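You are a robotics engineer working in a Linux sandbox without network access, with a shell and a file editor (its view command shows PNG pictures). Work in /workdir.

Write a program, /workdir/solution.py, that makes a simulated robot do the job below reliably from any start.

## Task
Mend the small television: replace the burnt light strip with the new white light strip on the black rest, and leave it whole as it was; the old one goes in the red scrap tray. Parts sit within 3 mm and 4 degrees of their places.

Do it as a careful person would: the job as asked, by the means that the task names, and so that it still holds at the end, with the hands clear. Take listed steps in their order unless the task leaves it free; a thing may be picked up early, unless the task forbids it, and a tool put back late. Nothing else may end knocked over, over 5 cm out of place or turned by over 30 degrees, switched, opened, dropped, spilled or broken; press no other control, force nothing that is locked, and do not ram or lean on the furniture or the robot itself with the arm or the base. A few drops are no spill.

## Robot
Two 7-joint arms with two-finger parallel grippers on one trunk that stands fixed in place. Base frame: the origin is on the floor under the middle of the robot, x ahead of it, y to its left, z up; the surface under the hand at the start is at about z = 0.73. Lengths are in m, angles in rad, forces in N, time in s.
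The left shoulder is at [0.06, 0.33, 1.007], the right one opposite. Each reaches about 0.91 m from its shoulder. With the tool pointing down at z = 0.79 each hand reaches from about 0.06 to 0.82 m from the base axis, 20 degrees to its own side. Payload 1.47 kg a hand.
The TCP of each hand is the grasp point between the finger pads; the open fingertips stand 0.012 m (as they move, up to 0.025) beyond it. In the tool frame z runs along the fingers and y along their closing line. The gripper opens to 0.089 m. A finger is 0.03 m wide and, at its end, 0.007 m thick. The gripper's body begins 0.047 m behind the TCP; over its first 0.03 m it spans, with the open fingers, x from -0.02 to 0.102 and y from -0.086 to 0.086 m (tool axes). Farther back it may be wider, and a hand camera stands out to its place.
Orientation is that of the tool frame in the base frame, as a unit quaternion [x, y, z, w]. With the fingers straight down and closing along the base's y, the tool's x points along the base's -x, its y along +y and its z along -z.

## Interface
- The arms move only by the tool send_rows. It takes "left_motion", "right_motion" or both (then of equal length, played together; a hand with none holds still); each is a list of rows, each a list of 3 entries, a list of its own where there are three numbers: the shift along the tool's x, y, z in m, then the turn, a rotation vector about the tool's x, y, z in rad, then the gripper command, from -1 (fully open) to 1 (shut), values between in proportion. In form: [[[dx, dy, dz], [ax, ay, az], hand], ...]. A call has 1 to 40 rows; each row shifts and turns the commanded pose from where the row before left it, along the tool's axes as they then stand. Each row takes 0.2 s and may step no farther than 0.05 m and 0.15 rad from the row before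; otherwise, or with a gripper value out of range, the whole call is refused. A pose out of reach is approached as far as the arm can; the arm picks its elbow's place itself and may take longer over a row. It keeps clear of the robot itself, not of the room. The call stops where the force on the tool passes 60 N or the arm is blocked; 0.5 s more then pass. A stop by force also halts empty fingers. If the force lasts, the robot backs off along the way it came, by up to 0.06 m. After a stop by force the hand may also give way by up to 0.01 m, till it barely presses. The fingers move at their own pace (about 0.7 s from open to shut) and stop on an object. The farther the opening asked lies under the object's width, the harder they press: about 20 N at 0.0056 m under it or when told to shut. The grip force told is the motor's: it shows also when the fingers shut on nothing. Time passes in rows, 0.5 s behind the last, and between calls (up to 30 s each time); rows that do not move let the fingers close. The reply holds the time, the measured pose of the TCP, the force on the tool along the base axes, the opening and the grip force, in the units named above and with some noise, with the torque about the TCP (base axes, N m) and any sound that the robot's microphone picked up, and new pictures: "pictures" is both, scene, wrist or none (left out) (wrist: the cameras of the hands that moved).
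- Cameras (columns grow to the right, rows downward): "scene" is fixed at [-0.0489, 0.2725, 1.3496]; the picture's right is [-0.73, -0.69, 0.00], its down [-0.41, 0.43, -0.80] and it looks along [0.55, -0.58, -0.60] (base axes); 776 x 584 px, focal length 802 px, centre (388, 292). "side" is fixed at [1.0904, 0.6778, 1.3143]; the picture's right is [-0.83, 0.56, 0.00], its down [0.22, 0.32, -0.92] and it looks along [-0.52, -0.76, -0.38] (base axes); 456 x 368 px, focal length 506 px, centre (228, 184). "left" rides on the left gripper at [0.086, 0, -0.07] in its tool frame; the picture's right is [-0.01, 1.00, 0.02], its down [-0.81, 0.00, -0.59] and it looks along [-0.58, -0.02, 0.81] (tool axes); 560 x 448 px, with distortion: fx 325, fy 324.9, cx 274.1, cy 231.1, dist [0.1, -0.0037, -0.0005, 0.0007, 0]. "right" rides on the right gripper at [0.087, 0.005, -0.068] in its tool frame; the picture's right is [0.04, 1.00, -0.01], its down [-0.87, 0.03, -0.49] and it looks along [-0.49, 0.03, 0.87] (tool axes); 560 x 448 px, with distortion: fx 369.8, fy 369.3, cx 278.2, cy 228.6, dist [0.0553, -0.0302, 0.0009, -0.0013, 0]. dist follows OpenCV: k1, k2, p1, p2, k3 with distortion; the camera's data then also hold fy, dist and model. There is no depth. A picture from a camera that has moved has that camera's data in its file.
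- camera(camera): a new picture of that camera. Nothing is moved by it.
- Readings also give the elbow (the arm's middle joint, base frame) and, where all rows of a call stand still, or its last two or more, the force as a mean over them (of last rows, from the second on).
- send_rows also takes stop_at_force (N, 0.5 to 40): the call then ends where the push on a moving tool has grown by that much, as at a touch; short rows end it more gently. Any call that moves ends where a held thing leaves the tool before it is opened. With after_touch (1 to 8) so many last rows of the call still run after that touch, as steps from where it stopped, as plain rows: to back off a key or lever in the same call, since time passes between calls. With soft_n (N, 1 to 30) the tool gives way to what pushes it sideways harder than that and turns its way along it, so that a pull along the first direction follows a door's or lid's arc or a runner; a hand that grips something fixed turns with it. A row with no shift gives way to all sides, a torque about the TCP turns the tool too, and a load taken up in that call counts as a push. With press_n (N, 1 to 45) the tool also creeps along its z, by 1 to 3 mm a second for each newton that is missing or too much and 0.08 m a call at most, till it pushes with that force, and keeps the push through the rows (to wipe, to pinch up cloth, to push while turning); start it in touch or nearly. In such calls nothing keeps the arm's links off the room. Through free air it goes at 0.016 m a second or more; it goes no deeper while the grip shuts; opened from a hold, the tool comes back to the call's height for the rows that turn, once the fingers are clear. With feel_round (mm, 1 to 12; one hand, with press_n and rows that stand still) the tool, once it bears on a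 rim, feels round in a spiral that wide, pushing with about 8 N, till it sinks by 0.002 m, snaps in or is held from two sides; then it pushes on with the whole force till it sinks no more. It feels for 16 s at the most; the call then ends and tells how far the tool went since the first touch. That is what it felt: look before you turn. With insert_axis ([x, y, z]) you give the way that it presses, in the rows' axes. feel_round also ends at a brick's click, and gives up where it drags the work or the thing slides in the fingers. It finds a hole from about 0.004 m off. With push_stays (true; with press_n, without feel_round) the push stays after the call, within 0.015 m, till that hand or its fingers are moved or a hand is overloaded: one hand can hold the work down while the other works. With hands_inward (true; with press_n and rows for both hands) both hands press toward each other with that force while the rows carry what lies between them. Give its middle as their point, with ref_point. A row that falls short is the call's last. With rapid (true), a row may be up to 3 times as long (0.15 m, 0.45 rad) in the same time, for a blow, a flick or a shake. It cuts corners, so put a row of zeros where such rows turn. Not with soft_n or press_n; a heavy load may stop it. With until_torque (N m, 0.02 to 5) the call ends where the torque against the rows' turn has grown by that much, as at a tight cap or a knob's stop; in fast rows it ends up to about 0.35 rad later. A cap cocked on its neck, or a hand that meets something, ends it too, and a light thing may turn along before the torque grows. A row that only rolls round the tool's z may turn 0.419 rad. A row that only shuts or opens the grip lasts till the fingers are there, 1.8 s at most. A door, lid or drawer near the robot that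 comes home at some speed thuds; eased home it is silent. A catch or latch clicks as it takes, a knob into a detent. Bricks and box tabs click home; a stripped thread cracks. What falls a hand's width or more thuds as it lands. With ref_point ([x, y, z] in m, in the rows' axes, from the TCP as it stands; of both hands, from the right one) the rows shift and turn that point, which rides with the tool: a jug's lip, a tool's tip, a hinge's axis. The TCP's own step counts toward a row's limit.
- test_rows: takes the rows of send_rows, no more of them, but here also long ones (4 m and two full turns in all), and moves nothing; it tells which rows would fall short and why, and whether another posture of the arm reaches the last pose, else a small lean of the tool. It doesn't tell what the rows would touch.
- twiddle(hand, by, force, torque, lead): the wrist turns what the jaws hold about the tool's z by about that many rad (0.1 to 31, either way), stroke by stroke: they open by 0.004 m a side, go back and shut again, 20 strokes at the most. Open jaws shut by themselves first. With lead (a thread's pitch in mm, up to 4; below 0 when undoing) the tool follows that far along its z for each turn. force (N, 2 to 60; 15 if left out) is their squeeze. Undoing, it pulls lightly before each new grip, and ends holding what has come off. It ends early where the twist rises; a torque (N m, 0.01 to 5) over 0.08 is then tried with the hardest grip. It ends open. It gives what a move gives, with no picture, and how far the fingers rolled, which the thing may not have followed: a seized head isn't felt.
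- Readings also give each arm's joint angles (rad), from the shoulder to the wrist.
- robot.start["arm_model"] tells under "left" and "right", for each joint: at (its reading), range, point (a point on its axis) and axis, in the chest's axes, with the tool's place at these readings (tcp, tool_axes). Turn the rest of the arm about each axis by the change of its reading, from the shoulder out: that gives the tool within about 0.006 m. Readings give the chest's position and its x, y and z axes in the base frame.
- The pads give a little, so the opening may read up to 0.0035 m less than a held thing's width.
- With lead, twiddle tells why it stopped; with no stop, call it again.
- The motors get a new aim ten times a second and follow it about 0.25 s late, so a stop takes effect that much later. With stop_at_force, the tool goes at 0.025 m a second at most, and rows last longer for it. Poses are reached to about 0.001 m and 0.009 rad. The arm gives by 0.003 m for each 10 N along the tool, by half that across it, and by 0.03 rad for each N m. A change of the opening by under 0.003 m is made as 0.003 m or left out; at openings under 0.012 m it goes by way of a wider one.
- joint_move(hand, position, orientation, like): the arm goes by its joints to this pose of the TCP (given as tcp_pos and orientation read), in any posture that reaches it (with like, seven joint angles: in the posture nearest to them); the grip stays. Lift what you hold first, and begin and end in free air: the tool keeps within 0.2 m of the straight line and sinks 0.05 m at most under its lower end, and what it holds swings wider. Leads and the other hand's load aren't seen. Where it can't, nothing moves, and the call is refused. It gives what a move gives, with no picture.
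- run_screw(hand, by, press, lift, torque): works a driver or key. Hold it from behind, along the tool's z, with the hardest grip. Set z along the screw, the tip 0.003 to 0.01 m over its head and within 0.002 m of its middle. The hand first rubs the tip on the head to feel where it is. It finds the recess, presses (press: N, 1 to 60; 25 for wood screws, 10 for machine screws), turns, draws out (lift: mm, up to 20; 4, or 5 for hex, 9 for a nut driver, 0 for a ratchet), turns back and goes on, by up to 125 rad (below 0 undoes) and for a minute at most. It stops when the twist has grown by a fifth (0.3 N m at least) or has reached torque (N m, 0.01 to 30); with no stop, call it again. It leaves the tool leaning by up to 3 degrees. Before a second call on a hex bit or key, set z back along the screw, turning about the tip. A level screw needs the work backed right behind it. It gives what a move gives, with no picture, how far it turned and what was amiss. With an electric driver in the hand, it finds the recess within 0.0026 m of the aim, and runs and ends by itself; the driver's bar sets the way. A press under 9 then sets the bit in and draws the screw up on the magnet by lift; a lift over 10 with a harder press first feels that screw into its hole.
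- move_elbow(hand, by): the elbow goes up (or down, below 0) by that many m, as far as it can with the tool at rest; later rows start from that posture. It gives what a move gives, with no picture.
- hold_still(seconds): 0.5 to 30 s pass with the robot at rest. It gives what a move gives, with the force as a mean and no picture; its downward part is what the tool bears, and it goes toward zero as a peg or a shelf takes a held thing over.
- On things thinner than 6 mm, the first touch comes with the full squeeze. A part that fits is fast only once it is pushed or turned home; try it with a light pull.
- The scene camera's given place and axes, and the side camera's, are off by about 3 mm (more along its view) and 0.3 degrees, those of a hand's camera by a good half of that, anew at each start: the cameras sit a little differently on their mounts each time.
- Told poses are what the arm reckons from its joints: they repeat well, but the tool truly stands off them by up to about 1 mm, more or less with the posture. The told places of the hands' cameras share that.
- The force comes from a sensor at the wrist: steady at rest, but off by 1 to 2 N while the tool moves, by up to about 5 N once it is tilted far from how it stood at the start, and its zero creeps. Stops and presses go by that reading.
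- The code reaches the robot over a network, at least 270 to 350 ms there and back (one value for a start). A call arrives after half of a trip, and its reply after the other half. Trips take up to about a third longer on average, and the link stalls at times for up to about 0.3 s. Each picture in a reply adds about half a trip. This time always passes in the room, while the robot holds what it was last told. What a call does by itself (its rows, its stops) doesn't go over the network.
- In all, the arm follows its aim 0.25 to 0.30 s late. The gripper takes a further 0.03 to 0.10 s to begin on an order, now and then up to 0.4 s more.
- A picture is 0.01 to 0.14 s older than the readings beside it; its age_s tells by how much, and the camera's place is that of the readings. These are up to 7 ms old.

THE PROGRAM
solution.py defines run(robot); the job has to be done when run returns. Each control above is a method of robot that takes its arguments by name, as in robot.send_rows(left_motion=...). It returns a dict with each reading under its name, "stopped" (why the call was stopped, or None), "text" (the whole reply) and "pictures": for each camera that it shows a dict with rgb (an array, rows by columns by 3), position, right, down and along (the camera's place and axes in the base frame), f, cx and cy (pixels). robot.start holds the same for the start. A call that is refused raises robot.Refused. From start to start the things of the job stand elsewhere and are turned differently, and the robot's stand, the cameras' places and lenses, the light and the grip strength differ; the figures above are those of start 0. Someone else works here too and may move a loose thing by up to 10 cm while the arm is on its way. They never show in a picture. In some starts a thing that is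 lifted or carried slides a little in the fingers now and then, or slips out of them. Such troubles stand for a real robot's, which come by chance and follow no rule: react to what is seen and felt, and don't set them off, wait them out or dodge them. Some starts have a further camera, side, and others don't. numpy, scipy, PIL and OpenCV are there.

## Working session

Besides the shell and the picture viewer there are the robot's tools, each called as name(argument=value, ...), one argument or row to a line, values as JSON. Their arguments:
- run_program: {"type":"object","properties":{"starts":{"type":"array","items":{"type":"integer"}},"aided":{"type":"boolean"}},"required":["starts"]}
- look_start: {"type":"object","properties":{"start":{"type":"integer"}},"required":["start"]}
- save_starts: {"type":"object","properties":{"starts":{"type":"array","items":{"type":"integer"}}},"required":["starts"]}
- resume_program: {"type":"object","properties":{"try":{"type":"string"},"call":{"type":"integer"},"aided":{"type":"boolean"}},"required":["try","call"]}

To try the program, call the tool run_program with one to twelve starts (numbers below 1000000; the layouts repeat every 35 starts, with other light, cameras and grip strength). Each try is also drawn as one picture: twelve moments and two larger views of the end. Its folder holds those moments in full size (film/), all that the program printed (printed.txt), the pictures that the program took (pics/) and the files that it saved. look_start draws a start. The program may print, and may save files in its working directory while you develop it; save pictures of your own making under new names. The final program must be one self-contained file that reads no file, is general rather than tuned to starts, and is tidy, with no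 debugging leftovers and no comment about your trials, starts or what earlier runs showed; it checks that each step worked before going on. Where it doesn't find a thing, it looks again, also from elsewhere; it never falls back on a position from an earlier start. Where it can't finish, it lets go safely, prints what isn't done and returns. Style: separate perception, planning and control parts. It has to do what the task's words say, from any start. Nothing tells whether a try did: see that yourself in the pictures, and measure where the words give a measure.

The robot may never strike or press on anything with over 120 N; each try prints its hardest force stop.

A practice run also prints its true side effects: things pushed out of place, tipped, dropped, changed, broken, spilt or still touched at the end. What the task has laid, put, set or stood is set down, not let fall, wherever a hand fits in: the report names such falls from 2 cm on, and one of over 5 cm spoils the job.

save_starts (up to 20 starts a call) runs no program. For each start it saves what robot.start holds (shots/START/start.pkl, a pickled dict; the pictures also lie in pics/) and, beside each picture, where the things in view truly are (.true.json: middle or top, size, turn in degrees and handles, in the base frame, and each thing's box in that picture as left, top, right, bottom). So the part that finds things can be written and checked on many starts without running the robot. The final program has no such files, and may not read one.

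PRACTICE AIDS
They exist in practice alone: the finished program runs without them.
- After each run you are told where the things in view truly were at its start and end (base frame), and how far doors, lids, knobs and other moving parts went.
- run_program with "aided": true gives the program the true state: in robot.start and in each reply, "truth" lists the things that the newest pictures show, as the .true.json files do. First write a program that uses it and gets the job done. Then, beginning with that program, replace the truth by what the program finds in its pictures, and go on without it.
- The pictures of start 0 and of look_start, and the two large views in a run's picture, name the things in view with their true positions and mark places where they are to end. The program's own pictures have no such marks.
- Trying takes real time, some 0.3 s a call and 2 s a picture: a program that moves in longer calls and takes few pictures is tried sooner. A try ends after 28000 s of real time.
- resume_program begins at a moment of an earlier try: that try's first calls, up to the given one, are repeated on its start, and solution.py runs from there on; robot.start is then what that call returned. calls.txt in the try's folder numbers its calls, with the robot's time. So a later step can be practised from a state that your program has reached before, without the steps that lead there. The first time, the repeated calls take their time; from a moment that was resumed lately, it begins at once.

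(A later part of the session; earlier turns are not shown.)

```bash
cd /workdir && awk '/== step 9/{f=1} f' runs/053_start734/log.txt | cut -c1-175 | head -120
```

```text
== step 9 press on the first post: call 145 t309 cpu 30
  146 send_ r2 t311 p[0.5903, 0.0237, 0.8627] F[0.2, -0.2, -0.5] w0.0304 q3=0.29 q7=-1.09 
  147 joint r t313 p[0.6116, 0.1151, 0.8629] F[0.5, -0.1, -0.2] w0.0304 q3=0.01 q7=-1.11 
  148 send_ r2 t314 p[0.6113, 0.1149, 0.8216] F[0.3, -0.1, 0.1] w0.0304 q3=0.02 q7=-1.11 
  149 look right
     saw case [0.63  0.032 0.76 ] [12.7 -0.  -0. ] size 1.0501 n82 1.00 moved [ 0.3 -0.3 -0. ] ERR [ 1. -2. -1.] 0.7
     saw post [0.6125 0.1139 0.7323] [12.5 -0.  -0. ] size 1.0501 n38 1.00 moved [ 0.2 -0.8 -0. ] ERR [ 0.5 -2.1 -1.1] -0.5
  150 send_ r2 t316 p[0.6133, 0.1138, 0.7796] F[0.0, -0.2, 0.4] w0.0304 q3=0.02 q7=-1.11 
  151 send_ r12 t320 p[0.6133, 0.1141, 0.7617] F[0.2, -0.1, -0.1] w0.0304 q3=0.02 q7=-1.11 
  152 send_ r2 t321 p[0.6136, 0.1143, 0.7624] F[0.23, -0.03, 0.38] w0.0144 q3=0.02 q7=-1.11 
  153 send_ r6 t323 p[0.5801, 0.0687, 0.7776] F[0.0, -0.1, -0.2] w0.0144 q3=0.02 q7=-1.12 
  154 send_ r1 t324 p[0.5813, 0.0697, 0.7752] F[-0.3, 0.1, 0.0] w0.0144 q3=0.02 q7=-1.12 
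  155 send_ r11 t327 p[0.5822, 0.0702, 0.771] F[0.4, 0.0, 1.3] w0.0144 q3=0.03 q7=-1.12 ['touch']
     short post 6.1
  156 send_ r21 t332 p[0.5819, 0.0695, 0.7706] F[1.34, 0.59, 3.03] w0.0144 q3=0.05 q7=-1.11 
  157 send_ r21 t337 p[0.5821, 0.0705, 0.7701] F[-1.64, -0.98, 5.45] w0.0144 q3=0.05 q7=-1.12 
  158 send_ r21 t342 p[0.5816, 0.0704, 0.7693] F[-0.78, -0.86, 7.63] w0.0144 q3=0.03 q7=-1.12 
  159 send_ r21 t347 p[0.5813, 0.0707, 0.7688] F[-1.78, -1.45, 9.25] w0.0144 q3=0.05 q7=-1.11 
  160 send_ r21 t352 p[0.5813, 0.0706, 0.7677] F[-0.81, 0.08, 9.48] w0.0144 q3=0.05 q7=-1.12 
  161 send_ r21 t358 p[0.5811, 0.0706, 0.7631] F[-0.1, 0.01, 6.41] w0.0140 q3=0.04 q7=-1.12 
  162 send_ r21 t363 p[0.5816, 0.0709, 0.7627] F[0.22, -0.33, 8.45] w0.0140 q3=0.06 q7=-1.11 
  163 send_ r21 t368 p[0.5812, 0.0711, 0.7623] F[-1.87, -0.35, 11.42] w0.0140 q3=0.05 q7=-1.11 
  164 send_ r21 t373 p[0.5806, 0.0712, 0.7622] F[-1.29, -0.28, 12.25] w0.0140 q3=0.04 q7=-1.12 
  165 send_ r21 t378 p[0.5808, 0.0714, 0.761] F[-2.25, -2.41, 15.41] w0.0140 q3=0.06 q7=-1.11 
  166 send_ r6 t380 p[0.5809, 0.0713, 0.7619] F[-0.64, 0.38, 3.44] w0.0140 q3=0.06 q7=-1.11 
  167 send_ r21 t386 p[0.5816, 0.07, 0.7653] F[0.12, 0.05, -0.15] w0.0140 q3=0.05 q7=-1.11 
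  168 send_ r21 t391 p[0.5815, 0.0705, 0.7665] F[0.17, 0.14, -0.1] w0.0140 q3=0.04 q7=-1.12 
  169 send_ r6 t393 p[0.613, 0.1148, 0.7784] F[-0.1, 0.2, 0.7] w0.0140 q3=0.05 q7=-1.10 
  170 send_ r1 t394 p[0.6135, 0.1143, 0.7779] F[0.1, 0.2, -0.1] w0.0140 q3=0.06 q7=-1.11 
  171 send_ r15 t398 p[0.613, 0.1143, 0.7588] F[0.3, 0.1, 0.4] w0.0140 q3=0.05 q7=-1.10 ['touch']
     short post -2.9
  172 send_ r2 t399 p[0.613, 0.1143, 0.7588] F[0.19, 0.01, 0.05] w0.0289 q3=0.05 q7=-1.10 
  173 send_ r3 t401 p[0.613, 0.114, 0.8187] F[0.3, 0.4, 0.0] w0.0289 q3=0.06 q7=-1.10 
  174 look right
     saw post [0.6133 0.1097 0.7316] [12.5 -0.1  0.1] size 1.0501 n38 1.00 moved [ 0.5 -4.3 -0. ] ERR [ 1.3 -3.3 -1.7] -8.5
TROUBLE press on the first post -> the post doesn't click
Couldn't press on the first post: the post doesn't click.
  175 send_ l9 t405 p[0.358, 0.3604, 1.0585] F[-0.1, -0.5, 0.3] w0.0285 q3=-0.01 q7=0.00 
  176 send_ r2 t407 p[0.6131, 0.1141, 0.863] F[-0.1, 0.5, -0.6] w0.0289 q3=0.06 q7=-1.10 
  177 joint r t410 p[0.3581, -0.3003, 1.0579] F[0.3, 0.1, -0.2] w0.0289 q3=0.01 q7=-1.57 
== step 9 press on the first post: call 177 t410 cpu 31
  178 joint l t413 p[0.6134, 0.1096, 0.8632] F[0.0, -0.3, 0.1] w0.0285 q3=0.01 q7=-0.19 
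  179 send_ l2 t414 p[0.6133, 0.1096, 0.8216] F[-0.1, -0.5, 0.4] w0.0285 q3=0.02 q7=-0.19 
  180 look left
     saw case [0.6277 0.0349 0.7583] [12.3 -0.  -0. ] size 1.0501 n99 1.00 moved [-2.3  2.9 -1.6] ERR [-1.3  0.9 -2.6] 0.3
     saw post [0.6111 0.1134 0.7316] [12.5 -0.1  0.1] size 1.0501 n38 1.00 moved [-2.3  3.7  0. ] ERR [-0.9  0.4 -1.7] -8.5
  181 send_ l2 t416 p[0.6112, 0.1132, 0.7789] F[0.1, -0.5, 0.4] w0.0285 q3=0.02 q7=-0.19 
  182 send_ l12 t420 p[0.6114, 0.1136, 0.7615] F[-0.1, -0.4, 0.3] w0.0285 q3=0.01 q7=-0.18 
  183 send_ l2 t421 p[0.6114, 0.1136, 0.7614] F[-0.08, -0.31, 0.36] w0.0144 q3=0.01 q7=-0.18 
  184 send_ l6 t424 p[0.5787, 0.0726, 0.7754] F[-0.4, -0.6, 0.4] w0.0144 q3=0.03 q7=-0.09 
  185 send_ l1 t425 p[0.5785, 0.0722, 0.7735] F[0.1, -0.2, 0.2] w0.0144 q3=0.03 q7=-0.09 
  186 send_ l11 t427 p[0.5792, 0.072, 0.7698] F[0.1, 0.0, 1.2] w0.0144 q3=0.03 q7=-0.09 ['touch']
     short post 6.9
  187 send_ l2 t428 p[0.5787, 0.072, 0.7739] F[0.1, -0.1, 0.3] w0.0144 q3=0.03 q7=-0.09 
  188 send_ l1 t430 p[0.5808, 0.0733, 0.7727] F[0.1, -0.5, 0.2] w0.0144 q3=0.03 q7=-0.10 
  189 send_ l11 t432 p[0.5811, 0.0727, 0.7697] F[0.1, -0.4, 1.0] w0.0144 q3=0.03 q7=-0.10 ['touch']
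     short post 6.8
  190 send_ l2 t433 p[0.5807, 0.073, 0.7744] F[0.1, -0.5, 0.2] w0.0144 q3=0.03 q7=-0.10 
  191 send_ l1 t434 p[0.5762, 0.0716, 0.7728] F[0.0, -0.4, 0.3] w0.0144 q3=0.03 q7=-0.09 
  192 send_ l11 t436 p[0.5772, 0.072, 0.7698] F[0.1, -0.3, 1.4] w0.0144 q3=0.03 q7=-0.09 ['touch']
     short post 6.9
  193 send_ l2 t438 p[0.5771, 0.0721, 0.7738] F[-0.3, -0.7, 0.2] w0.0144 q3=0.03 q7=-0.09 
  194 send_ l1 t439 p[0.5778, 0.0752, 0.7727] F[-0.2, -0.3, 0.2] w0.0144 q3=0.03 q7=-0.10 
  195 send_ l11 t441 p[0.5787, 0.0743, 0.77] F[0.2, -0.5, 1.4] w0.0144 q3=0.03 q7=-0.10 ['touch']
     short post 7.1
  196 send_ l2 t442 p[0.5778, 0.0743, 0.7735] F[0.1, -0.1, 0.1] w0.0144 q3=0.03 q7=-0.09 
  197 send_ l1 t443 p[0.5791, 0.0705, 0.7728] F[0.0, -0.3, 0.3] w0.0144 q3=0.03 q7=-0.09 
  198 send_ l11 t445 p[0.5798, 0.0709, 0.7702] F[0.4, -0.1, 1.0] w0.0144 q3=0.03 q7=-0.09 ['touch']
     short post 7.3
  199 send_ l2 t446 p[0.5789, 0.0706, 0.7736] F[0.2, -0.5, -0.2] w0.0144 q3=0.03 q7=-0.09 
  200 send_ l1 t448 p[0.5802, 0.0749, 0.7736] F[0.4, -0.5, 0.0] w0.0144 q3=0.03 q7=-0.10 
  201 send_ l12 t450 p[0.5804, 0.0742, 0.7699] F[0.1, -0.7, 1.2] w0.0144 q3=0.03 q7=-0.09 ['touch']
     short post 7.0
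  202 send_ l2 t451 p[0.5801, 0.0745, 0.7739] F[0.0, -0.5, 0.1] w0.0144 q3=0.03 q7=-0.09 
  203 send_ l2 t452 p[0.5773, 0.0703, 0.7727] F[0.0, -0.2, 0.3] w0.0144 q3=0.03 q7=-0.08 
  204 send_ l11 t454 p[0.5784, 0.0708, 0.7699] F[0.3, -0.1, 0.8] w0.0144 q3=0.03 q7=-0.09 ['touch']
     short post 7.0
  205 send_ l2 t456 p[0.5768, 0.0703, 0.7743] F[0.0, -0.5, 0.0] w0.0144 q3=0.03 q7=-0.09 
  206 send_ l1 t457 p[0.5809, 0.0719, 0.773] F[-0.1, -0.5, 0.1] w0.0144 q3=0.03 q7=-0.09 
  207 send_ l11 t459 p[0.5818, 0.0707, 0.7704] F[-0.2, -0.2, 0.6] w0.0144 q3=0.03 q7=-0.09 ['touch']
     short post 7.5
  208 send_ l2 t460 p[0.5811, 0.0717, 0.7749] F[-0.1, -0.4, 0.0] w0.0144 q3=0.03 q7=-0.09 
  209 send_ l2 t462 p[0.5761, 0.0736, 0.7731] F[0.0, -0.3, 0.0] w0.0144 q3=0.04 q7=-0.09 
  210 send_ l11 t464 p[0.5775, 0.0731, 0.7695] F[0.0, -0.3, 1.7] w0.0144 q3=0.04 q7=-0.09 ['touch']
     short post 6.6
  211 send_ l2 t465 p[0.5766, 0.0734, 0.7739] F[0.0, -0.1, 0.1] w0.0144 q3=0.04 q7=-0.09 
  212 send_ l1 t466 p[0.5789, 0.0719, 0.7731] F[0.0, -0.4, -0.1] w0.0144 q3=0.03 q7=-0.07 
  213 send_ l11 t468 p[0.5789, 0.0725, 0.7697] F[0.5, -0.9, 1.5] w0.0144 q3=0.03 q7=-0.07 ['touch']
     short post 6.8
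  214 send_ l2 t470 p[0.5781, 0.073, 0.7735] F[0.0, -0.2, -0.2] w0.0144 q3=0.03 q7=-0.08 
  215 send_ l12 t472 p[0.5793, 0.0721, 0.7695] F[-0.1, -0.4, 1.2] w0.0144 q3=0.04 q7=-0.09 ['touch']
     short post 6.6
  216 send_ l21 t477 p[0.5792, 0.0722, 0.769] F[0.84, -0.85, 3.31] w0.0144 q3=0.04 q7=-0.08 
  217 send_ l21 t482 p[0.5795, 0.072, 0.7686] F[0.66, -0.39, 4.86] w0.0144 q3=0.05 q7=-0.08 
  218 send_ l21 t487 p[0.5804, 0.0712, 0.7676] F[-0.08, 0.36, 6.76] w0.0144 q3=0.06 q7=-0.07 
  219 send_ l21 t492 p[0.5806, 0.0716, 0.7666] F[-0.05, -0.42, 8.0] w0.0144 q3=0.03 q7=-0.09 
  220 send_ l21 t498 p[0.5812, 0.0716, 0.7658] F[-0.02, 0.0, 9.78] w0.0144 q3=0.04 q7=-0.08 
  221 send_ l21 t503 p[0.5814, 0.0712, 0.765] F[-0.88, -0.1, 11.05] w0.0144 q3=0.05 q7=-0.08 
  222 send_ l21 t508 p[0.5816, 0.0713, 0.7641] F[-0.52, 0.46, 13.06] w0.0144 q3=0.05 q7=-0.07 
  223 send_ l21 t513 p[0.5819, 0.0711, 0.7629] F[-1.32, 0.44, 14.63] w0.0144 q3=0.06 q7=-0.07 
  224 send_ l21 t518 p[0.5823, 0.071, 0.7618] F[0.73, -1.31, 13.49] w0.0140 q3=0.04 q7=-0.08 
  225 send_ l21 t523 p[0.5831, 0.0706, 0.7597] F[1.34, -1.48, 12.95] w0.0140 q3=0.05 q7=-0.08 
  226 send_ l21 t529 p[0.5839, 0.0706, 0.7594] F[-0.32, -0.66, 16.66] w0.0140 q3=0.06 q7=-0.08 
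  227 send_ l6 t531 p[0.5806, 0.0718, 0.7608] F[3.38, -1.67, 1.28] w0.0140 q3=0.06 q7=-0.07 
  228 send_ l21 t536 p[0.5788, 0.073, 0.7643] F[-0.35, -0.23, 0.35] w0.0140 q3=0.04 q7=-0.09 
  229 send_ l6 t538 p[0.6118, 0.113, 0.7756] F[-0.3, -0.6, 0.0] w0.0140 q3=0.03 q7=-0.19 
  230 send_ l1 t539 p[0.6115, 0.1137, 0.7755] F[-0.3, -0.1, -0.1] w0.0140 q3=0.02 q7=-0.18 
  231 send_ l14 t543 p[0.6122, 0.1137, 0.7579] F[-0.5, -0.1, 0.4] w0.0140 q3=0.03 q7=-0.18 ['touch']
     short post -3.4
  232 send_ l2 t545 p[0.6122, 0.1136, 0.7578] F[-0.52, -0.23, 0.14] w0.0289 q3=0.03 q7=-0.18 
  233 send_ l3 t546 p[0.6109, 0.114, 0.8173] F[-0.7, -0.3, 0.0] w0.0289 q3=0.03 q7=-0.18 
  234 look left
     MISSED post [0.6207 0.1072 0.7315] [12.5 -0.2  0.2] size 1.0501 n21 0.46 moved [ 9.6 -6.4 -0.1] ERR [-4.3  2.2  0.1] 42.5
     MISSED post [0.6206 0.1072 0.731 ] [12.5  0.  -0. ] size 1.0501 n19 0.42 moved [-0.   0.1  0. ] ERR [-4.4  2.2 -0.3] 42.5
  235 send_ l2 t549 p[0.5579, 0.1343, 0.8424] F[-0.4, -0.3, 0.3] w0.0289 q3=0.01 q7=-0.02 
  236 look left
     MISSED post [0.6112 0.1136 0.7315] [12.5 -0.2  0.2] size 1.0501 n0 0.00 moved [0. 0. 0.] ERR [-13.8   8.6   0.2] 42.5
     MISSED post [0.6243 0.105  0.731 ] [12.5 -0.  -0. ] size 1.0501 n22 0.50 moved [ 0.  0. -0.] ERR [-0.7 -0.  -0.3] 42.5
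  237 send_ l1 t552 p[0.5588, 0.134, 0.8628] F[-0.6, -0.3, 0.2] w0.0289 q3=0.01 q7=-0.02 
  238 joint l t554 p[0.5771, 0.0011, 0.9661] F[-0.5, -0.3, 0.2] w0.0289 q3=-0.02 q7=1.23 
```

```bash
cd /workdir && grep -n -E "^==|TROUBLE|pop|snap" runs/053_start732/log.txt | cut -c1-150 | head -40; awk '/== step 2/{f++} f==1' runs/053_start732/log.txt | cut -c1-150 | head -70
```

```text
1:== step 0 find the television: call 0 t0 cpu 0
14:== step 1 find the new strip and the scrap tray: call 5 t10 cpu 6
17:== step 2 take off the screen: call 5 t10 cpu 13
64:TROUBLE take off the screen -> its catch doesn't let go
69:== step 2 take off the screen: call 40 t93 cpu 20
113:TROUBLE take off the screen -> its catch doesn't let go
118:== step 2 take off the screen: call 73 t162 cpu 28
158:TROUBLE take off the screen -> its catch doesn't let go
163:== step 2 take off the screen: call 104 t229 cpu 37
207:TROUBLE take off the screen -> its catch doesn't let go
212:== step 2 take off the screen: call 137 t303 cpu 46
256:TROUBLE take off the screen -> its catch doesn't let go
261:== step 2 take off the screen: call 170 t375 cpu 54
281:  186 send_ l5 t409 p[0.6208, -0.3263, 0.7697] F[-2.35, 1.62, 2.15] w0.0000 q3=0.04 q7=-1.45 ['heard: pop'] [0.09, 0.04, 0.03]
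317:== step 3 take off the diffuser: call 215 t474 cpu 64
339:== step 4 tell which strip is burnt: call 232 t511 cpu 66
345:== step 5 pull the first post: call 236 t518 cpu 66
355:  244 send_ r21 t536 p[0.6182, -0.424, 0.7854] F[-0.08, 0.31, 0.43] w0.0135 q3=-0.01 q7=2.23 ['heard: pop']
366:== step 6 pull the second post: call 251 t545 cpu 67
374:  257 send_ r21 t560 p[0.5529, -0.485, 0.7851] F[-0.68, 0.5, 2.59] w0.0135 q3=-0.07 q7=2.05 ['heard: pop']
385:== step 7 put the burnt strip in the scrap tray: call 264 t570 cpu 67
414:== step 8 fit the new strip: call 284 t609 cpu 69
436:TROUBLE fit the new strip -> the new strip isn't between the fingers
441:== step 8 fit the new strip: call 304 t650 cpu 74
473:== step 9 press on the first post: call 324 t682 cpu 75
486:  334 send_ r21 t708 p[0.6168, -0.426, 0.7815] F[-0.16, 0.37, 0.22] w0.0135 q3=-0.07 q7=-0.95 ['heard: snap']
490:== step 10 press on the second post: call 337 t713 cpu 76
506:  350 send_ r21 t745 p[0.5514, -0.4867, 0.7794] F[-0.05, 0.13, 3.33] w0.0135 q3=0.02 q7=-1.03 ['heard: snap']
510:== step 11 put back the diffuser: call 353 t750 cpu 76
545:TROUBLE put back the diffuser -> the diffuser doesn't show where it should be
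550:== step 11 put back the diffuser: call 382 t822 cpu 79
583:TROUBLE put back the diffuser -> the diffuser doesn't show where it should be
588:== step 11 put back the diffuser: call 409 t886 cpu 82
626:TROUBLE put back the diffuser -> the diffuser doesn't show where it should be
630:== step 11 put back the diffuser: call 437 t941 cpu 84
695:== step 12 put back the screen: call 485 t1036 cpu 95
731:TROUBLE put back the screen -> the screen doesn't show where it should be
736:== step 12 put back the screen: call 515 t1106 cpu 98
772:TROUBLE put back the screen -> the screen doesn't show where it should be
777:== step 12 put back the screen: call 544 t1174 cpu 101
== step 2 take off the screen: call 5 t10 cpu 13
  6 send_ l2 t22 p[0.3849, -0.0722, 1.0785] F[-0.02, 0.05, -0.01] w0.0000 q3=0.17 q7=-2.23  [-0.02, -0.01, 0.0]
  7 joint l t25 p[0.5232, -0.2246, 0.8793] F[0.1, 0.1, 0.4] w0.0000 q3=-0.01 q7=-0.60  [0.01, 0.03, -0.01]
  8 send_ l1 t26 p[0.5229, -0.2237, 0.8552] F[-0.1, -0.1, 0.1] w0.0000 q3=-0.08 q7=-0.54  [0.03, 0.0, 0.02]
  9 send_ r2 t28 p[0.5886, -0.4079, 1.1799] F[-0.05, 0.15, -0.05] w0.0360 q3=0.09 q7=0.76  [-0.02, 0.01, -0.01]
  10 send_ r10 t31 p[0.6431, -0.3143, 0.8751] F[-0.1, 0.6, 0.0] w0.0360 q3=0.07 q7=0.76  [-0.07, -0.02, 0.0]
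  11 look right
     saw screen [ 0.6005 -0.4439  0.8003] [-41.2  -0.2  -0.1] size 0.9925 n106 1.00 moved [ 1.3 -1.4  3.1] ERR [ 0.4 -1.9  1.9] -0.2
  12 send_ r2 t33 p[0.6446, -0.3165, 0.8354] F[-0.3, 0.3, -0.1] w0.0360 q3=0.06 q7=0.76  [-0.05, -0.04, 0.01]
  13 send_ r16 t38 p[0.6442, -0.3164, 0.8141] F[-0.4, 0.2, 0.9] w0.0360 q3=0.06 q7=0.77 ['touch'] [-0.06, -0.03, 0.0]
  14 send_ r1 t39 p[0.644, -0.3162, 0.815] F[-0.4, 0.2, -0.2] w0.0360 q3=0.06 q7=0.77  [-0.03, -0.05, 0.01]
  15 send_ r2 t40 p[0.644, -0.3159, 0.8151] F[-0.16, 0.64, 0.0] w0.0135 q3=0.05 q7=0.78  [-0.03, -0.06, 0.03]
  16 send_ l1 t42 p[0.5249, -0.2251, 0.8566] F[-0.7, -0.4, 0.9] w0.0000 q3=-0.04 q7=-0.57  [0.09, -0.02, 0.07]
  17 send_ l7 t44 p[0.5936, -0.2859, 0.7769] F[-0.2, 0.1, 0.0] w0.0000 q3=0.12 q7=-0.80  [0.01, -0.02, 0.0]
  18 send_ l15 t46 p[0.5963, -0.2886, 0.7771] F[-0.2, -0.1, 0.5] w0.0000 q3=0.13 q7=-0.82 ['touch'] [0.06, 0.02, 0.02]
  19 send_ l7 t48 p[0.5961, -0.2899, 0.7791] F[-4.75, 4.23, 3.7] w0.0000 q3=0.13 q7=-0.82  [-0.03, -0.04, -0.01]
          r p[0.6435, -0.3183, 0.8177] F[4.8, -3.68, -8.2] w0.0135
  20 send_ l5 t50 p[0.5959, -0.2913, 0.7797] F[-7.89, 6.79, 6.91] w0.0000 q3=0.13 q7=-0.81  [-0.04, -0.05, 0.0]
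          r p[0.6432, -0.3198, 0.8186] F[8.04, -5.85, -11.02] w0.0135
  21 send_ l5 t52 p[0.5963, -0.292, 0.7784] F[-9.5, 7.82, 8.77] w0.0000 q3=0.13 q7=-0.81  [-0.07, -0.1, 0.0]
          r p[0.6432, -0.3209, 0.8196] F[9.55, -6.89, -12.86] w0.0135
  22 send_ l5 t54 p[0.5969, -0.2928, 0.7768] F[-9.86, 8.31, 9.34] w0.0000 q3=0.13 q7=-0.82  [-0.05, -0.08, 0.01]
          r p[0.6426, -0.3206, 0.8207] F[10.07, -7.29, -13.27] w0.0135
  23 send_ l5 t56 p[0.5976, -0.2931, 0.775] F[-10.14, 8.71, 9.11] w0.0000 q3=0.13 q7=-0.82  [-0.04, -0.09, 0.03]
          r p[0.6418, -0.3197, 0.8209] F[10.21, -7.66, -13.29] w0.0135
  24 send_ l5 t58 p[0.5979, -0.2933, 0.7746] F[-11.08, 9.59, 9.63] w0.0000 q3=0.13 q7=-0.82  [-0.07, -0.07, 0.0]
          r p[0.6415, -0.3195, 0.8211] F[11.31, -8.16, -13.7] w0.0135
  25 send_ l5 t60 p[0.5977, -0.2953, 0.774] F[-14.35, 11.22, 11.32] w0.0000 q3=0.14 q7=-0.83  [-0.08, -0.08, -0.01]
          r p[0.6412, -0.3211, 0.821] F[13.94, -9.7, -14.52] w0.0135
  26 send_ l5 t62 p[0.598, -0.2959, 0.7742] F[-15.49, 12.46, 12.05] w0.0000 q3=0.14 q7=-0.83  [-0.08, -0.11, 0.0]
          r p[0.6411, -0.3216, 0.8217] F[14.87, -11.01, -15.31] w0.0135
  27 send_ l5 t64 p[0.5981, -0.2961, 0.7733] F[-16.46, 13.53, 12.44] w0.0000 q3=0.14 q7=-0.83  [-0.1, -0.08, -0.01]
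          r p[0.641, -0.3217, 0.8212] F[15.95, -11.98, -15.68] w0.0135
  28 send_ l5 t66 p[0.6042, -0.2958, 0.7638] F[-4.19, 3.47, 3.46] w0.0000 q3=0.16 q7=-0.87 ['stopped in row 5 (right hand): the held thing left the to
          r p[0.6358, -0.309, 0.8271] F[3.71, -3.22, -3.47] w0.0000
  29 send_ l8 t68 p[0.5937, -0.2866, 0.776] F[-0.11, 0.07, 0.19] w0.0000 q3=0.12 q7=-0.80  [0.02, -0.01, 0.01]
          r p[0.644, -0.3161, 0.8271] F[-0.12, 0.35, 0.06] w0.0000
  30 send_ l7 t70 p[0.5247, -0.2251, 0.8559] F[-0.1, 0.1, 0.0] w0.0000 q3=-0.05 q7=-0.56  [0.0, 0.0, 0.0]
  31 send_ r33 t73 p[0.6446, -0.316, 0.8223] F[-0.1, 0.3, 1.0] w0.0000 q3=0.05 q7=0.77 ['touch'] [-0.05, 0.0, 0.01]
  32 send_ r2 t74 p[0.6439, -0.3164, 0.8223] F[0.29, 0.63, 0.38] w0.0360 q3=0.05 q7=0.77  [-0.07, 0.03, 0.0]
  33 send_ r3 t76 p[0.6442, -0.3165, 0.8819] F[0.1, 0.1, -0.2] w0.0360 q3=0.05 q7=0.76  [-0.01, 0.01, 0.0]
  34 send_ r7 t79 p[0.5794, -0.412, 1.0578] F[0.4, 0.2, -0.3] w0.0360 q3=-0.04 q7=0.83  [-0.02, 0.05, -0.02]
  35 look right
     saw screen [ 0.6008 -0.4507  0.7972] [-42.8   0.1  -0.1] size 0.9925 n172 1.00 moved [-0. -0.  0.] ERR [-0.1 -0.8 -1.2] 0.2
  36 send_ r2 t83 p[0.5775, -0.4179, 1.0073] F[-0.2, 0.2, -0.2] w0.0360 q3=-0.04 q7=0.85  [-0.02, -0.04, 0.0]
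  37 look right
     saw screen [ 0.6008 -0.4508  0.7971] [-42.8   0.   -0. ] size 0.9925 n162 1.00 moved [0. 0. 0.] ERR [-0.2 -0.8 -1.3] 0.2
TROUBLE take off the screen -> its catch doesn't let go
Couldn't take off the screen: its catch doesn't let go.
  38 send_ l1 t87 p[0.5255, -0.2255, 0.8805] F[-0.2, 0.0, 0.4] w0.0000 q3=0.03 q7=-0.64  [0.03, 0.01, 0.01]
  39 joint l t90 p[0.3447, 0.2368, 1.0766] F[0.2, -0.2, 0.0] w0.0000 q3=0.01 q7=-0.01  [0.03, 0.03, 0.01]
  40 send_ r8 t93 p[0.3592, -0.3456, 1.0766] F[0.2, 0.2, -0.1] w0.0360 q3=0.03 q7=1.55  [-0.03, 0.03, 0.01]
```

```bash
cd /workdir && sed -n 69,290p runs/053_start732/log.txt | grep -v -E "joint|look" | cut -c1-100 | awk '/send_ l5|send_ l7 .*F\[-?[1-9]/{printf "%s", substr($0,1,75); next} /^ +r p/{print substr($0,10); next} /==|saw|touch/{print}' | cut -c1-150
```

```text
== step 2 take off the screen: call 40 t93 cpu 20
     saw screen [ 0.6023 -0.4525  0.8001] [-42.9  -0.2   0. ] size 0.9925 n106 1.00 moved [ 1.5 -1.7
  47 send_ r16 t110 p[0.6492, -0.3259, 0.8141] F[0.1, 0.1, 0.6] w0.0360 q3=0.03 q7=0.76 ['touch'] [-
  52 send_ l14 t118 p[0.6018, -0.2975, 0.7727] F[-0.7, 1.0, 0.8] w0.0000 q3=0.23 q7=-0.47 ['touch'] 
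  53 send_ l7 t121 p[0.6013, -0.2982, 0.7749] F[-5.41, 4.41, 3.28] w0.0000  r p[0.6487, -0.3281, 0.8177] F[5.91, -3.53, -7.43] w0.0135
  54 send_ l5 t123 p[0.6009, -0.2989, 0.7761] F[-8.0, 6.38, 5.9] w0.0000 q3 r p[0.6485, -0.3291, 0.819] F[8.68, -5.15, -9.92] w0.0135
  55 send_ l5 t124 p[0.6016, -0.3005, 0.7759] F[-10.77, 8.42, 8.59] w0.0000 r p[0.6487, -0.3306, 0.8192] F[11.31, -7.0, -12.29] w0.0135
  56 send_ l5 t126 p[0.6025, -0.3018, 0.7746] F[-10.9, 8.31, 9.19] w0.0000  r p[0.6473, -0.3299, 0.8203] F[10.89, -6.9, -12.94] w0.0135
  57 send_ l5 t128 p[0.6034, -0.3024, 0.7722] F[-11.0, 8.76, 9.31] w0.0000  r p[0.6466, -0.3295, 0.8214] F[11.14, -7.46, -13.15] w0.0135
  58 send_ l5 t130 p[0.6032, -0.303, 0.7718] F[-12.45, 9.87, 10.17] w0.0000 r p[0.6464, -0.33, 0.8211] F[12.42, -8.68, -13.85] w0.0135
  59 send_ l5 t132 p[0.6039, -0.3041, 0.7717] F[-14.4, 11.76, 11.53] w0.000 r p[0.6467, -0.3312, 0.8211] F[14.85, -10.42, -14.69] w0.0135
  60 send_ l5 t134 p[0.6041, -0.3042, 0.7713] F[-15.28, 12.25, 11.84] w0.00 r p[0.6468, -0.3312, 0.8209] F[15.17, -11.26, -15.08] w0.0135
  61 send_ l5 t136 p[0.6088, -0.3039, 0.761] F[-4.23, 3.78, 3.99] w0.0000 q r p[0.6421, -0.3181, 0.8272] F[4.26, -3.38, -3.28] w0.0000
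 r p[0.6494, -0.3264, 0.8273] F[0.08, 0.43, -0.29] w0.0000
  64 send_ r34 t143 p[0.6496, -0.3263, 0.8225] F[0.0, 0.7, 0.6] w0.0000 q3=0.03 q7=0.76 ['touch'] [-
     saw screen [ 0.6029 -0.4593  0.7973] [-44.4   0.1   0.1] size 0.9925 n172 1.00 moved [-0.  0.  
     saw screen [ 0.6032 -0.4592  0.7973] [-44.4   0.3  -0.1] size 0.9925 n172 1.00 moved [-0. -0.  
== step 2 take off the screen: call 73 t162 cpu 28
     saw screen [ 0.6043 -0.461   0.8003] [-44.3  -0.2  -0.1] size 0.9925 n105 0.98 moved [ 1.1 -1.9
  80 send_ r16 t180 p[0.6549, -0.3357, 0.8143] F[-0.4, 0.3, 0.6] w0.0360 q3=0.02 q7=0.77 ['touch'] [
  85 send_ l14 t188 p[0.6079, -0.3055, 0.7746] F[-0.2, -0.2, 0.3] w0.0000 q3=0.28 q7=-0.63 ['touch']
  86 send_ l7 t191 p[0.6076, -0.3063, 0.7766] F[-5.29, 3.88, 3.95] w0.0000  r p[0.6543, -0.3374, 0.8176] F[5.56, -3.34, -7.91] w0.0135
  87 send_ l5 t192 p[0.6075, -0.3074, 0.7775] F[-8.19, 6.44, 6.63] w0.0000  r p[0.6543, -0.3386, 0.819] F[8.95, -5.51, -10.66] w0.0135
  88 send_ l5 t194 p[0.608, -0.3085, 0.7767] F[-10.58, 7.41, 8.94] w0.0000  r p[0.6537, -0.3398, 0.8196] F[10.53, -6.73, -12.4] w0.0135
  89 send_ l5 t196 p[0.6091, -0.3094, 0.7729] F[-9.14, 7.4, 7.89] w0.0000 q r p[0.6528, -0.3388, 0.8209] F[8.86, -6.71, -11.6] w0.0135
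  90 send_ l5 t198 p[0.6097, -0.3099, 0.7728] F[-11.06, 8.43, 8.82] w0.0000 r p[0.6525, -0.3389, 0.8214] F[10.86, -7.52, -12.39] w0.0135
  91 send_ l5 t200 p[0.61, -0.3104, 0.7727] F[-12.24, 9.47, 9.43] w0.0000 q r p[0.6523, -0.3391, 0.8217] F[12.38, -8.12, -12.92] w0.0135
  92 send_ l5 t202 p[0.6131, -0.3102, 0.7645] F[-1.86, 1.37, 1.98] w0.0000  r p[0.6499, -0.3311, 0.8266] F[1.79, -1.09, -1.23] w0.0000
 r p[0.6548, -0.3359, 0.8265] F[0.36, 0.27, 0.02] w0.0000
  95 send_ r33 t209 p[0.655, -0.3356, 0.8225] F[-0.1, 0.2, 0.8] w0.0000 q3=0.02 q7=0.77 ['touch'] [-
     saw screen [ 0.6042 -0.4651  0.7971] [-45.3  -0.1  -0. ] size 0.9925 n172 1.00 moved [-0. -0.  
     saw screen [ 0.6046 -0.4652  0.7975] [-45.3   0.4  -0. ] size 0.9925 n172 1.00 moved [-0. -0.  
== step 2 take off the screen: call 104 t229 cpu 37
     saw screen [ 0.6056 -0.4668  0.8002] [-45.3  -0.1   0. ] size 0.9925 n105 0.98 moved [ 1.  -1.7
  111 send_ r16 t248 p[0.6585, -0.3425, 0.8142] F[0.6, 0.3, 0.5] w0.0360 q3=0.02 q7=0.78 ['touch'] [
  116 send_ l15 t258 p[0.6125, -0.3113, 0.7725] F[-0.1, -0.3, 0.2] w0.0000 q3=0.31 q7=-0.74 ['touch'
  117 send_ l7 t260 p[0.6125, -0.3121, 0.7748] F[-4.47, 4.54, 3.39] w0.0000 r p[0.658, -0.3444, 0.8179] F[4.69, -3.98, -7.55] w0.0135
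  118 send_ l5 t262 p[0.613, -0.3135, 0.7757] F[-8.29, 6.68, 6.23] w0.0000  r p[0.6581, -0.3461, 0.8193] F[8.33, -6.23, -10.17] w0.0135
  119 send_ l5 t264 p[0.6134, -0.3147, 0.776] F[-10.7, 8.62, 8.57] w0.0000  r p[0.6578, -0.3467, 0.8204] F[11.2, -7.79, -12.05] w0.0135
  120 send_ l5 t266 p[0.6142, -0.3152, 0.7742] F[-10.83, 8.36, 9.03] w0.000 r p[0.6574, -0.3463, 0.8207] F[11.11, -7.42, -12.3] w0.0135
  121 send_ l5 t268 p[0.6149, -0.3159, 0.7718] F[-10.75, 8.21, 8.83] w0.000 r p[0.6565, -0.3453, 0.8212] F[11.03, -7.26, -12.23] w0.0135
  122 send_ l5 t270 p[0.6155, -0.317, 0.7715] F[-12.63, 10.55, 9.91] w0.000 r p[0.6567, -0.3467, 0.8213] F[12.95, -9.09, -13.64] w0.0135
  123 send_ l5 t272 p[0.6152, -0.318, 0.7713] F[-14.79, 11.82, 11.0] w0.000 r p[0.6565, -0.347, 0.8213] F[15.13, -10.37, -14.27] w0.0135
  124 send_ l5 t274 p[0.6157, -0.3186, 0.7709] F[-16.64, 13.28, 11.82] w0.0 r p[0.6565, -0.3475, 0.8214] F[16.94, -11.75, -15.1] w0.0135
  125 send_ l5 t275 p[0.6193, -0.3184, 0.7613] F[0.1, -0.06, 0.69] w0.0000  r p[0.6516, -0.3367, 0.8261] F[0.3, 0.87, 0.44] w0.0000
 r p[0.6581, -0.3421, 0.8265] F[-0.05, 0.52, -0.05] w0.0000
  128 send_ r33 t282 p[0.6588, -0.3419, 0.8225] F[0.3, 0.6, 0.9] w0.0000 q3=0.02 q7=0.78 ['touch'] [
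     saw screen [ 0.6056 -0.4726  0.7971] [-46.8   0.4  -0.1] size 0.9925 n255 1.00 moved [ 0.  -0. 
     saw screen [ 0.6055 -0.4725  0.7969] [-46.8   0.3  -0. ] size 0.9925 n257 1.00 moved [-0.   0. 
== step 2 take off the screen: call 137 t303 cpu 46
     saw screen [ 0.6067 -0.4748  0.8002] [-46.8  -0.2  -0. ] size 0.9925 n105 0.98 moved [ 1.3 -2.3
  144 send_ r17 t320 p[0.6629, -0.3518, 0.814] F[0.4, 0.5, 1.0] w0.0360 q3=-0.01 q7=0.77 ['touch'] [
  149 send_ l15 t330 p[0.6182, -0.3197, 0.7763] F[-0.2, -0.5, 0.3] w0.0000 q3=0.11 q7=-1.35 ['touch'
  150 send_ l7 t332 p[0.6181, -0.321, 0.778] F[-5.21, 4.93, 3.32] w0.0000 q r p[0.6623, -0.3542, 0.8176] F[5.58, -4.36, -7.48] w0.0135
  151 send_ l5 t334 p[0.6189, -0.3229, 0.7792] F[-10.17, 8.79, 6.91] w0.000 r p[0.6628, -0.3563, 0.819] F[10.73, -7.88, -10.86] w0.0135
  152 send_ l5 t336 p[0.6191, -0.3239, 0.7782] F[-10.49, 9.2, 8.35] w0.0000 r p[0.6621, -0.3563, 0.8196] F[10.95, -7.94, -11.9] w0.0135
  153 send_ l5 t338 p[0.6207, -0.326, 0.7764] F[-11.23, 9.57, 8.82] w0.0000 r p[0.6613, -0.356, 0.8206] F[11.25, -8.33, -12.49] w0.0135
  154 send_ l5 t340 p[0.6208, -0.327, 0.7762] F[-14.45, 11.48, 10.86] w0.00 r p[0.6613, -0.3574, 0.8207] F[14.22, -10.53, -14.33] w0.0135
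  155 send_ l5 t342 p[0.6215, -0.3282, 0.7761] F[-16.35, 13.24, 12.31] w0.0 r p[0.6617, -0.3579, 0.8211] F[16.17, -12.08, -15.83] w0.0135
  156 send_ l5 t344 p[0.6215, -0.329, 0.7755] F[-17.76, 14.24, 13.37] w0.00 r p[0.6612, -0.3584, 0.8211] F[17.43, -13.69, -16.81] w0.0135
  157 send_ l5 t346 p[0.6215, -0.3289, 0.775] F[-17.93, 15.04, 13.85] w0.00 r p[0.6609, -0.3582, 0.821] F[18.13, -13.86, -16.89] w0.0135
  158 send_ l5 t348 p[0.6215, -0.3228, 0.7602] F[-3.78, 2.9, 3.19] w0.0000  r p[0.6562, -0.3438, 0.8281] F[3.17, -2.7, -2.21] w0.0000
 r p[0.662, -0.3516, 0.828] F[0.51, 0.3, -0.02] w0.0000
  161 send_ r34 t355 p[0.6626, -0.3518, 0.8223] F[-0.3, 0.2, 0.8] w0.0000 q3=-0.01 q7=0.77 ['touch']
     saw screen [ 0.6069 -0.478   0.7971] [-46.9   0.2  -0.1] size 0.9925 n219 1.00 moved [-0. -0. -
     saw screen [ 0.6069 -0.4777  0.7973] [-46.9   0.3   0.1] size 0.9925 n260 1.00 moved [ 0.  0. -
== step 2 take off the screen: call 170 t375 cpu 54
     saw screen [ 0.6083 -0.4802  0.8003] [-46.8  -0.1  -0. ] size 0.9925 n104 1.00 moved [ 1.4 -2.5
  177 send_ r16 t392 p[0.6665, -0.3593, 0.8156] F[0.2, 0.3, 0.8] w0.0360 q3=0.00 q7=0.69 ['touch'] [
  182 send_ l15 t400 p[0.6189, -0.3256, 0.7762] F[0.2, -0.1, 0.0] w0.0000 q3=0.12 q7=-1.37 ['touch']
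  183 send_ l7 t403 p[0.6195, -0.3265, 0.778] F[-6.11, 5.81, 3.16] w0.0000  r p[0.6663, -0.3618, 0.8191] F[6.44, -5.02, -7.3] w0.0135
  184 send_ l5 t405 p[0.6206, -0.3288, 0.7797] F[-10.14, 8.59, 6.49] w0.000 r p[0.6669, -0.3645, 0.8213] F[9.77, -7.97, -10.48] w0.0135
  185 send_ l5 t406 p[0.6207, -0.3293, 0.778] F[-10.29, 7.48, 7.01] w0.0000 r p[0.6657, -0.3629, 0.8214] F[10.06, -7.54, -11.09] w0.0135
  186 send_ l5 t409 p[0.6208, -0.3263, 0.7697] F[-2.35, 1.62, 2.15] w0.0000 r p[0.6632, -0.3554, 0.8269] F[2.1, -1.72, -3.43] w0.0135
 r p[0.666, -0.3593, 0.8266] F[-0.18, 0.82, -0.41] w0.0135
  189 send_ r33 t416 p[0.666, -0.3585, 0.8231] F[-0.3, 0.6, 0.9] w0.0135 q3=0.00 q7=0.69 ['touch'] [
```

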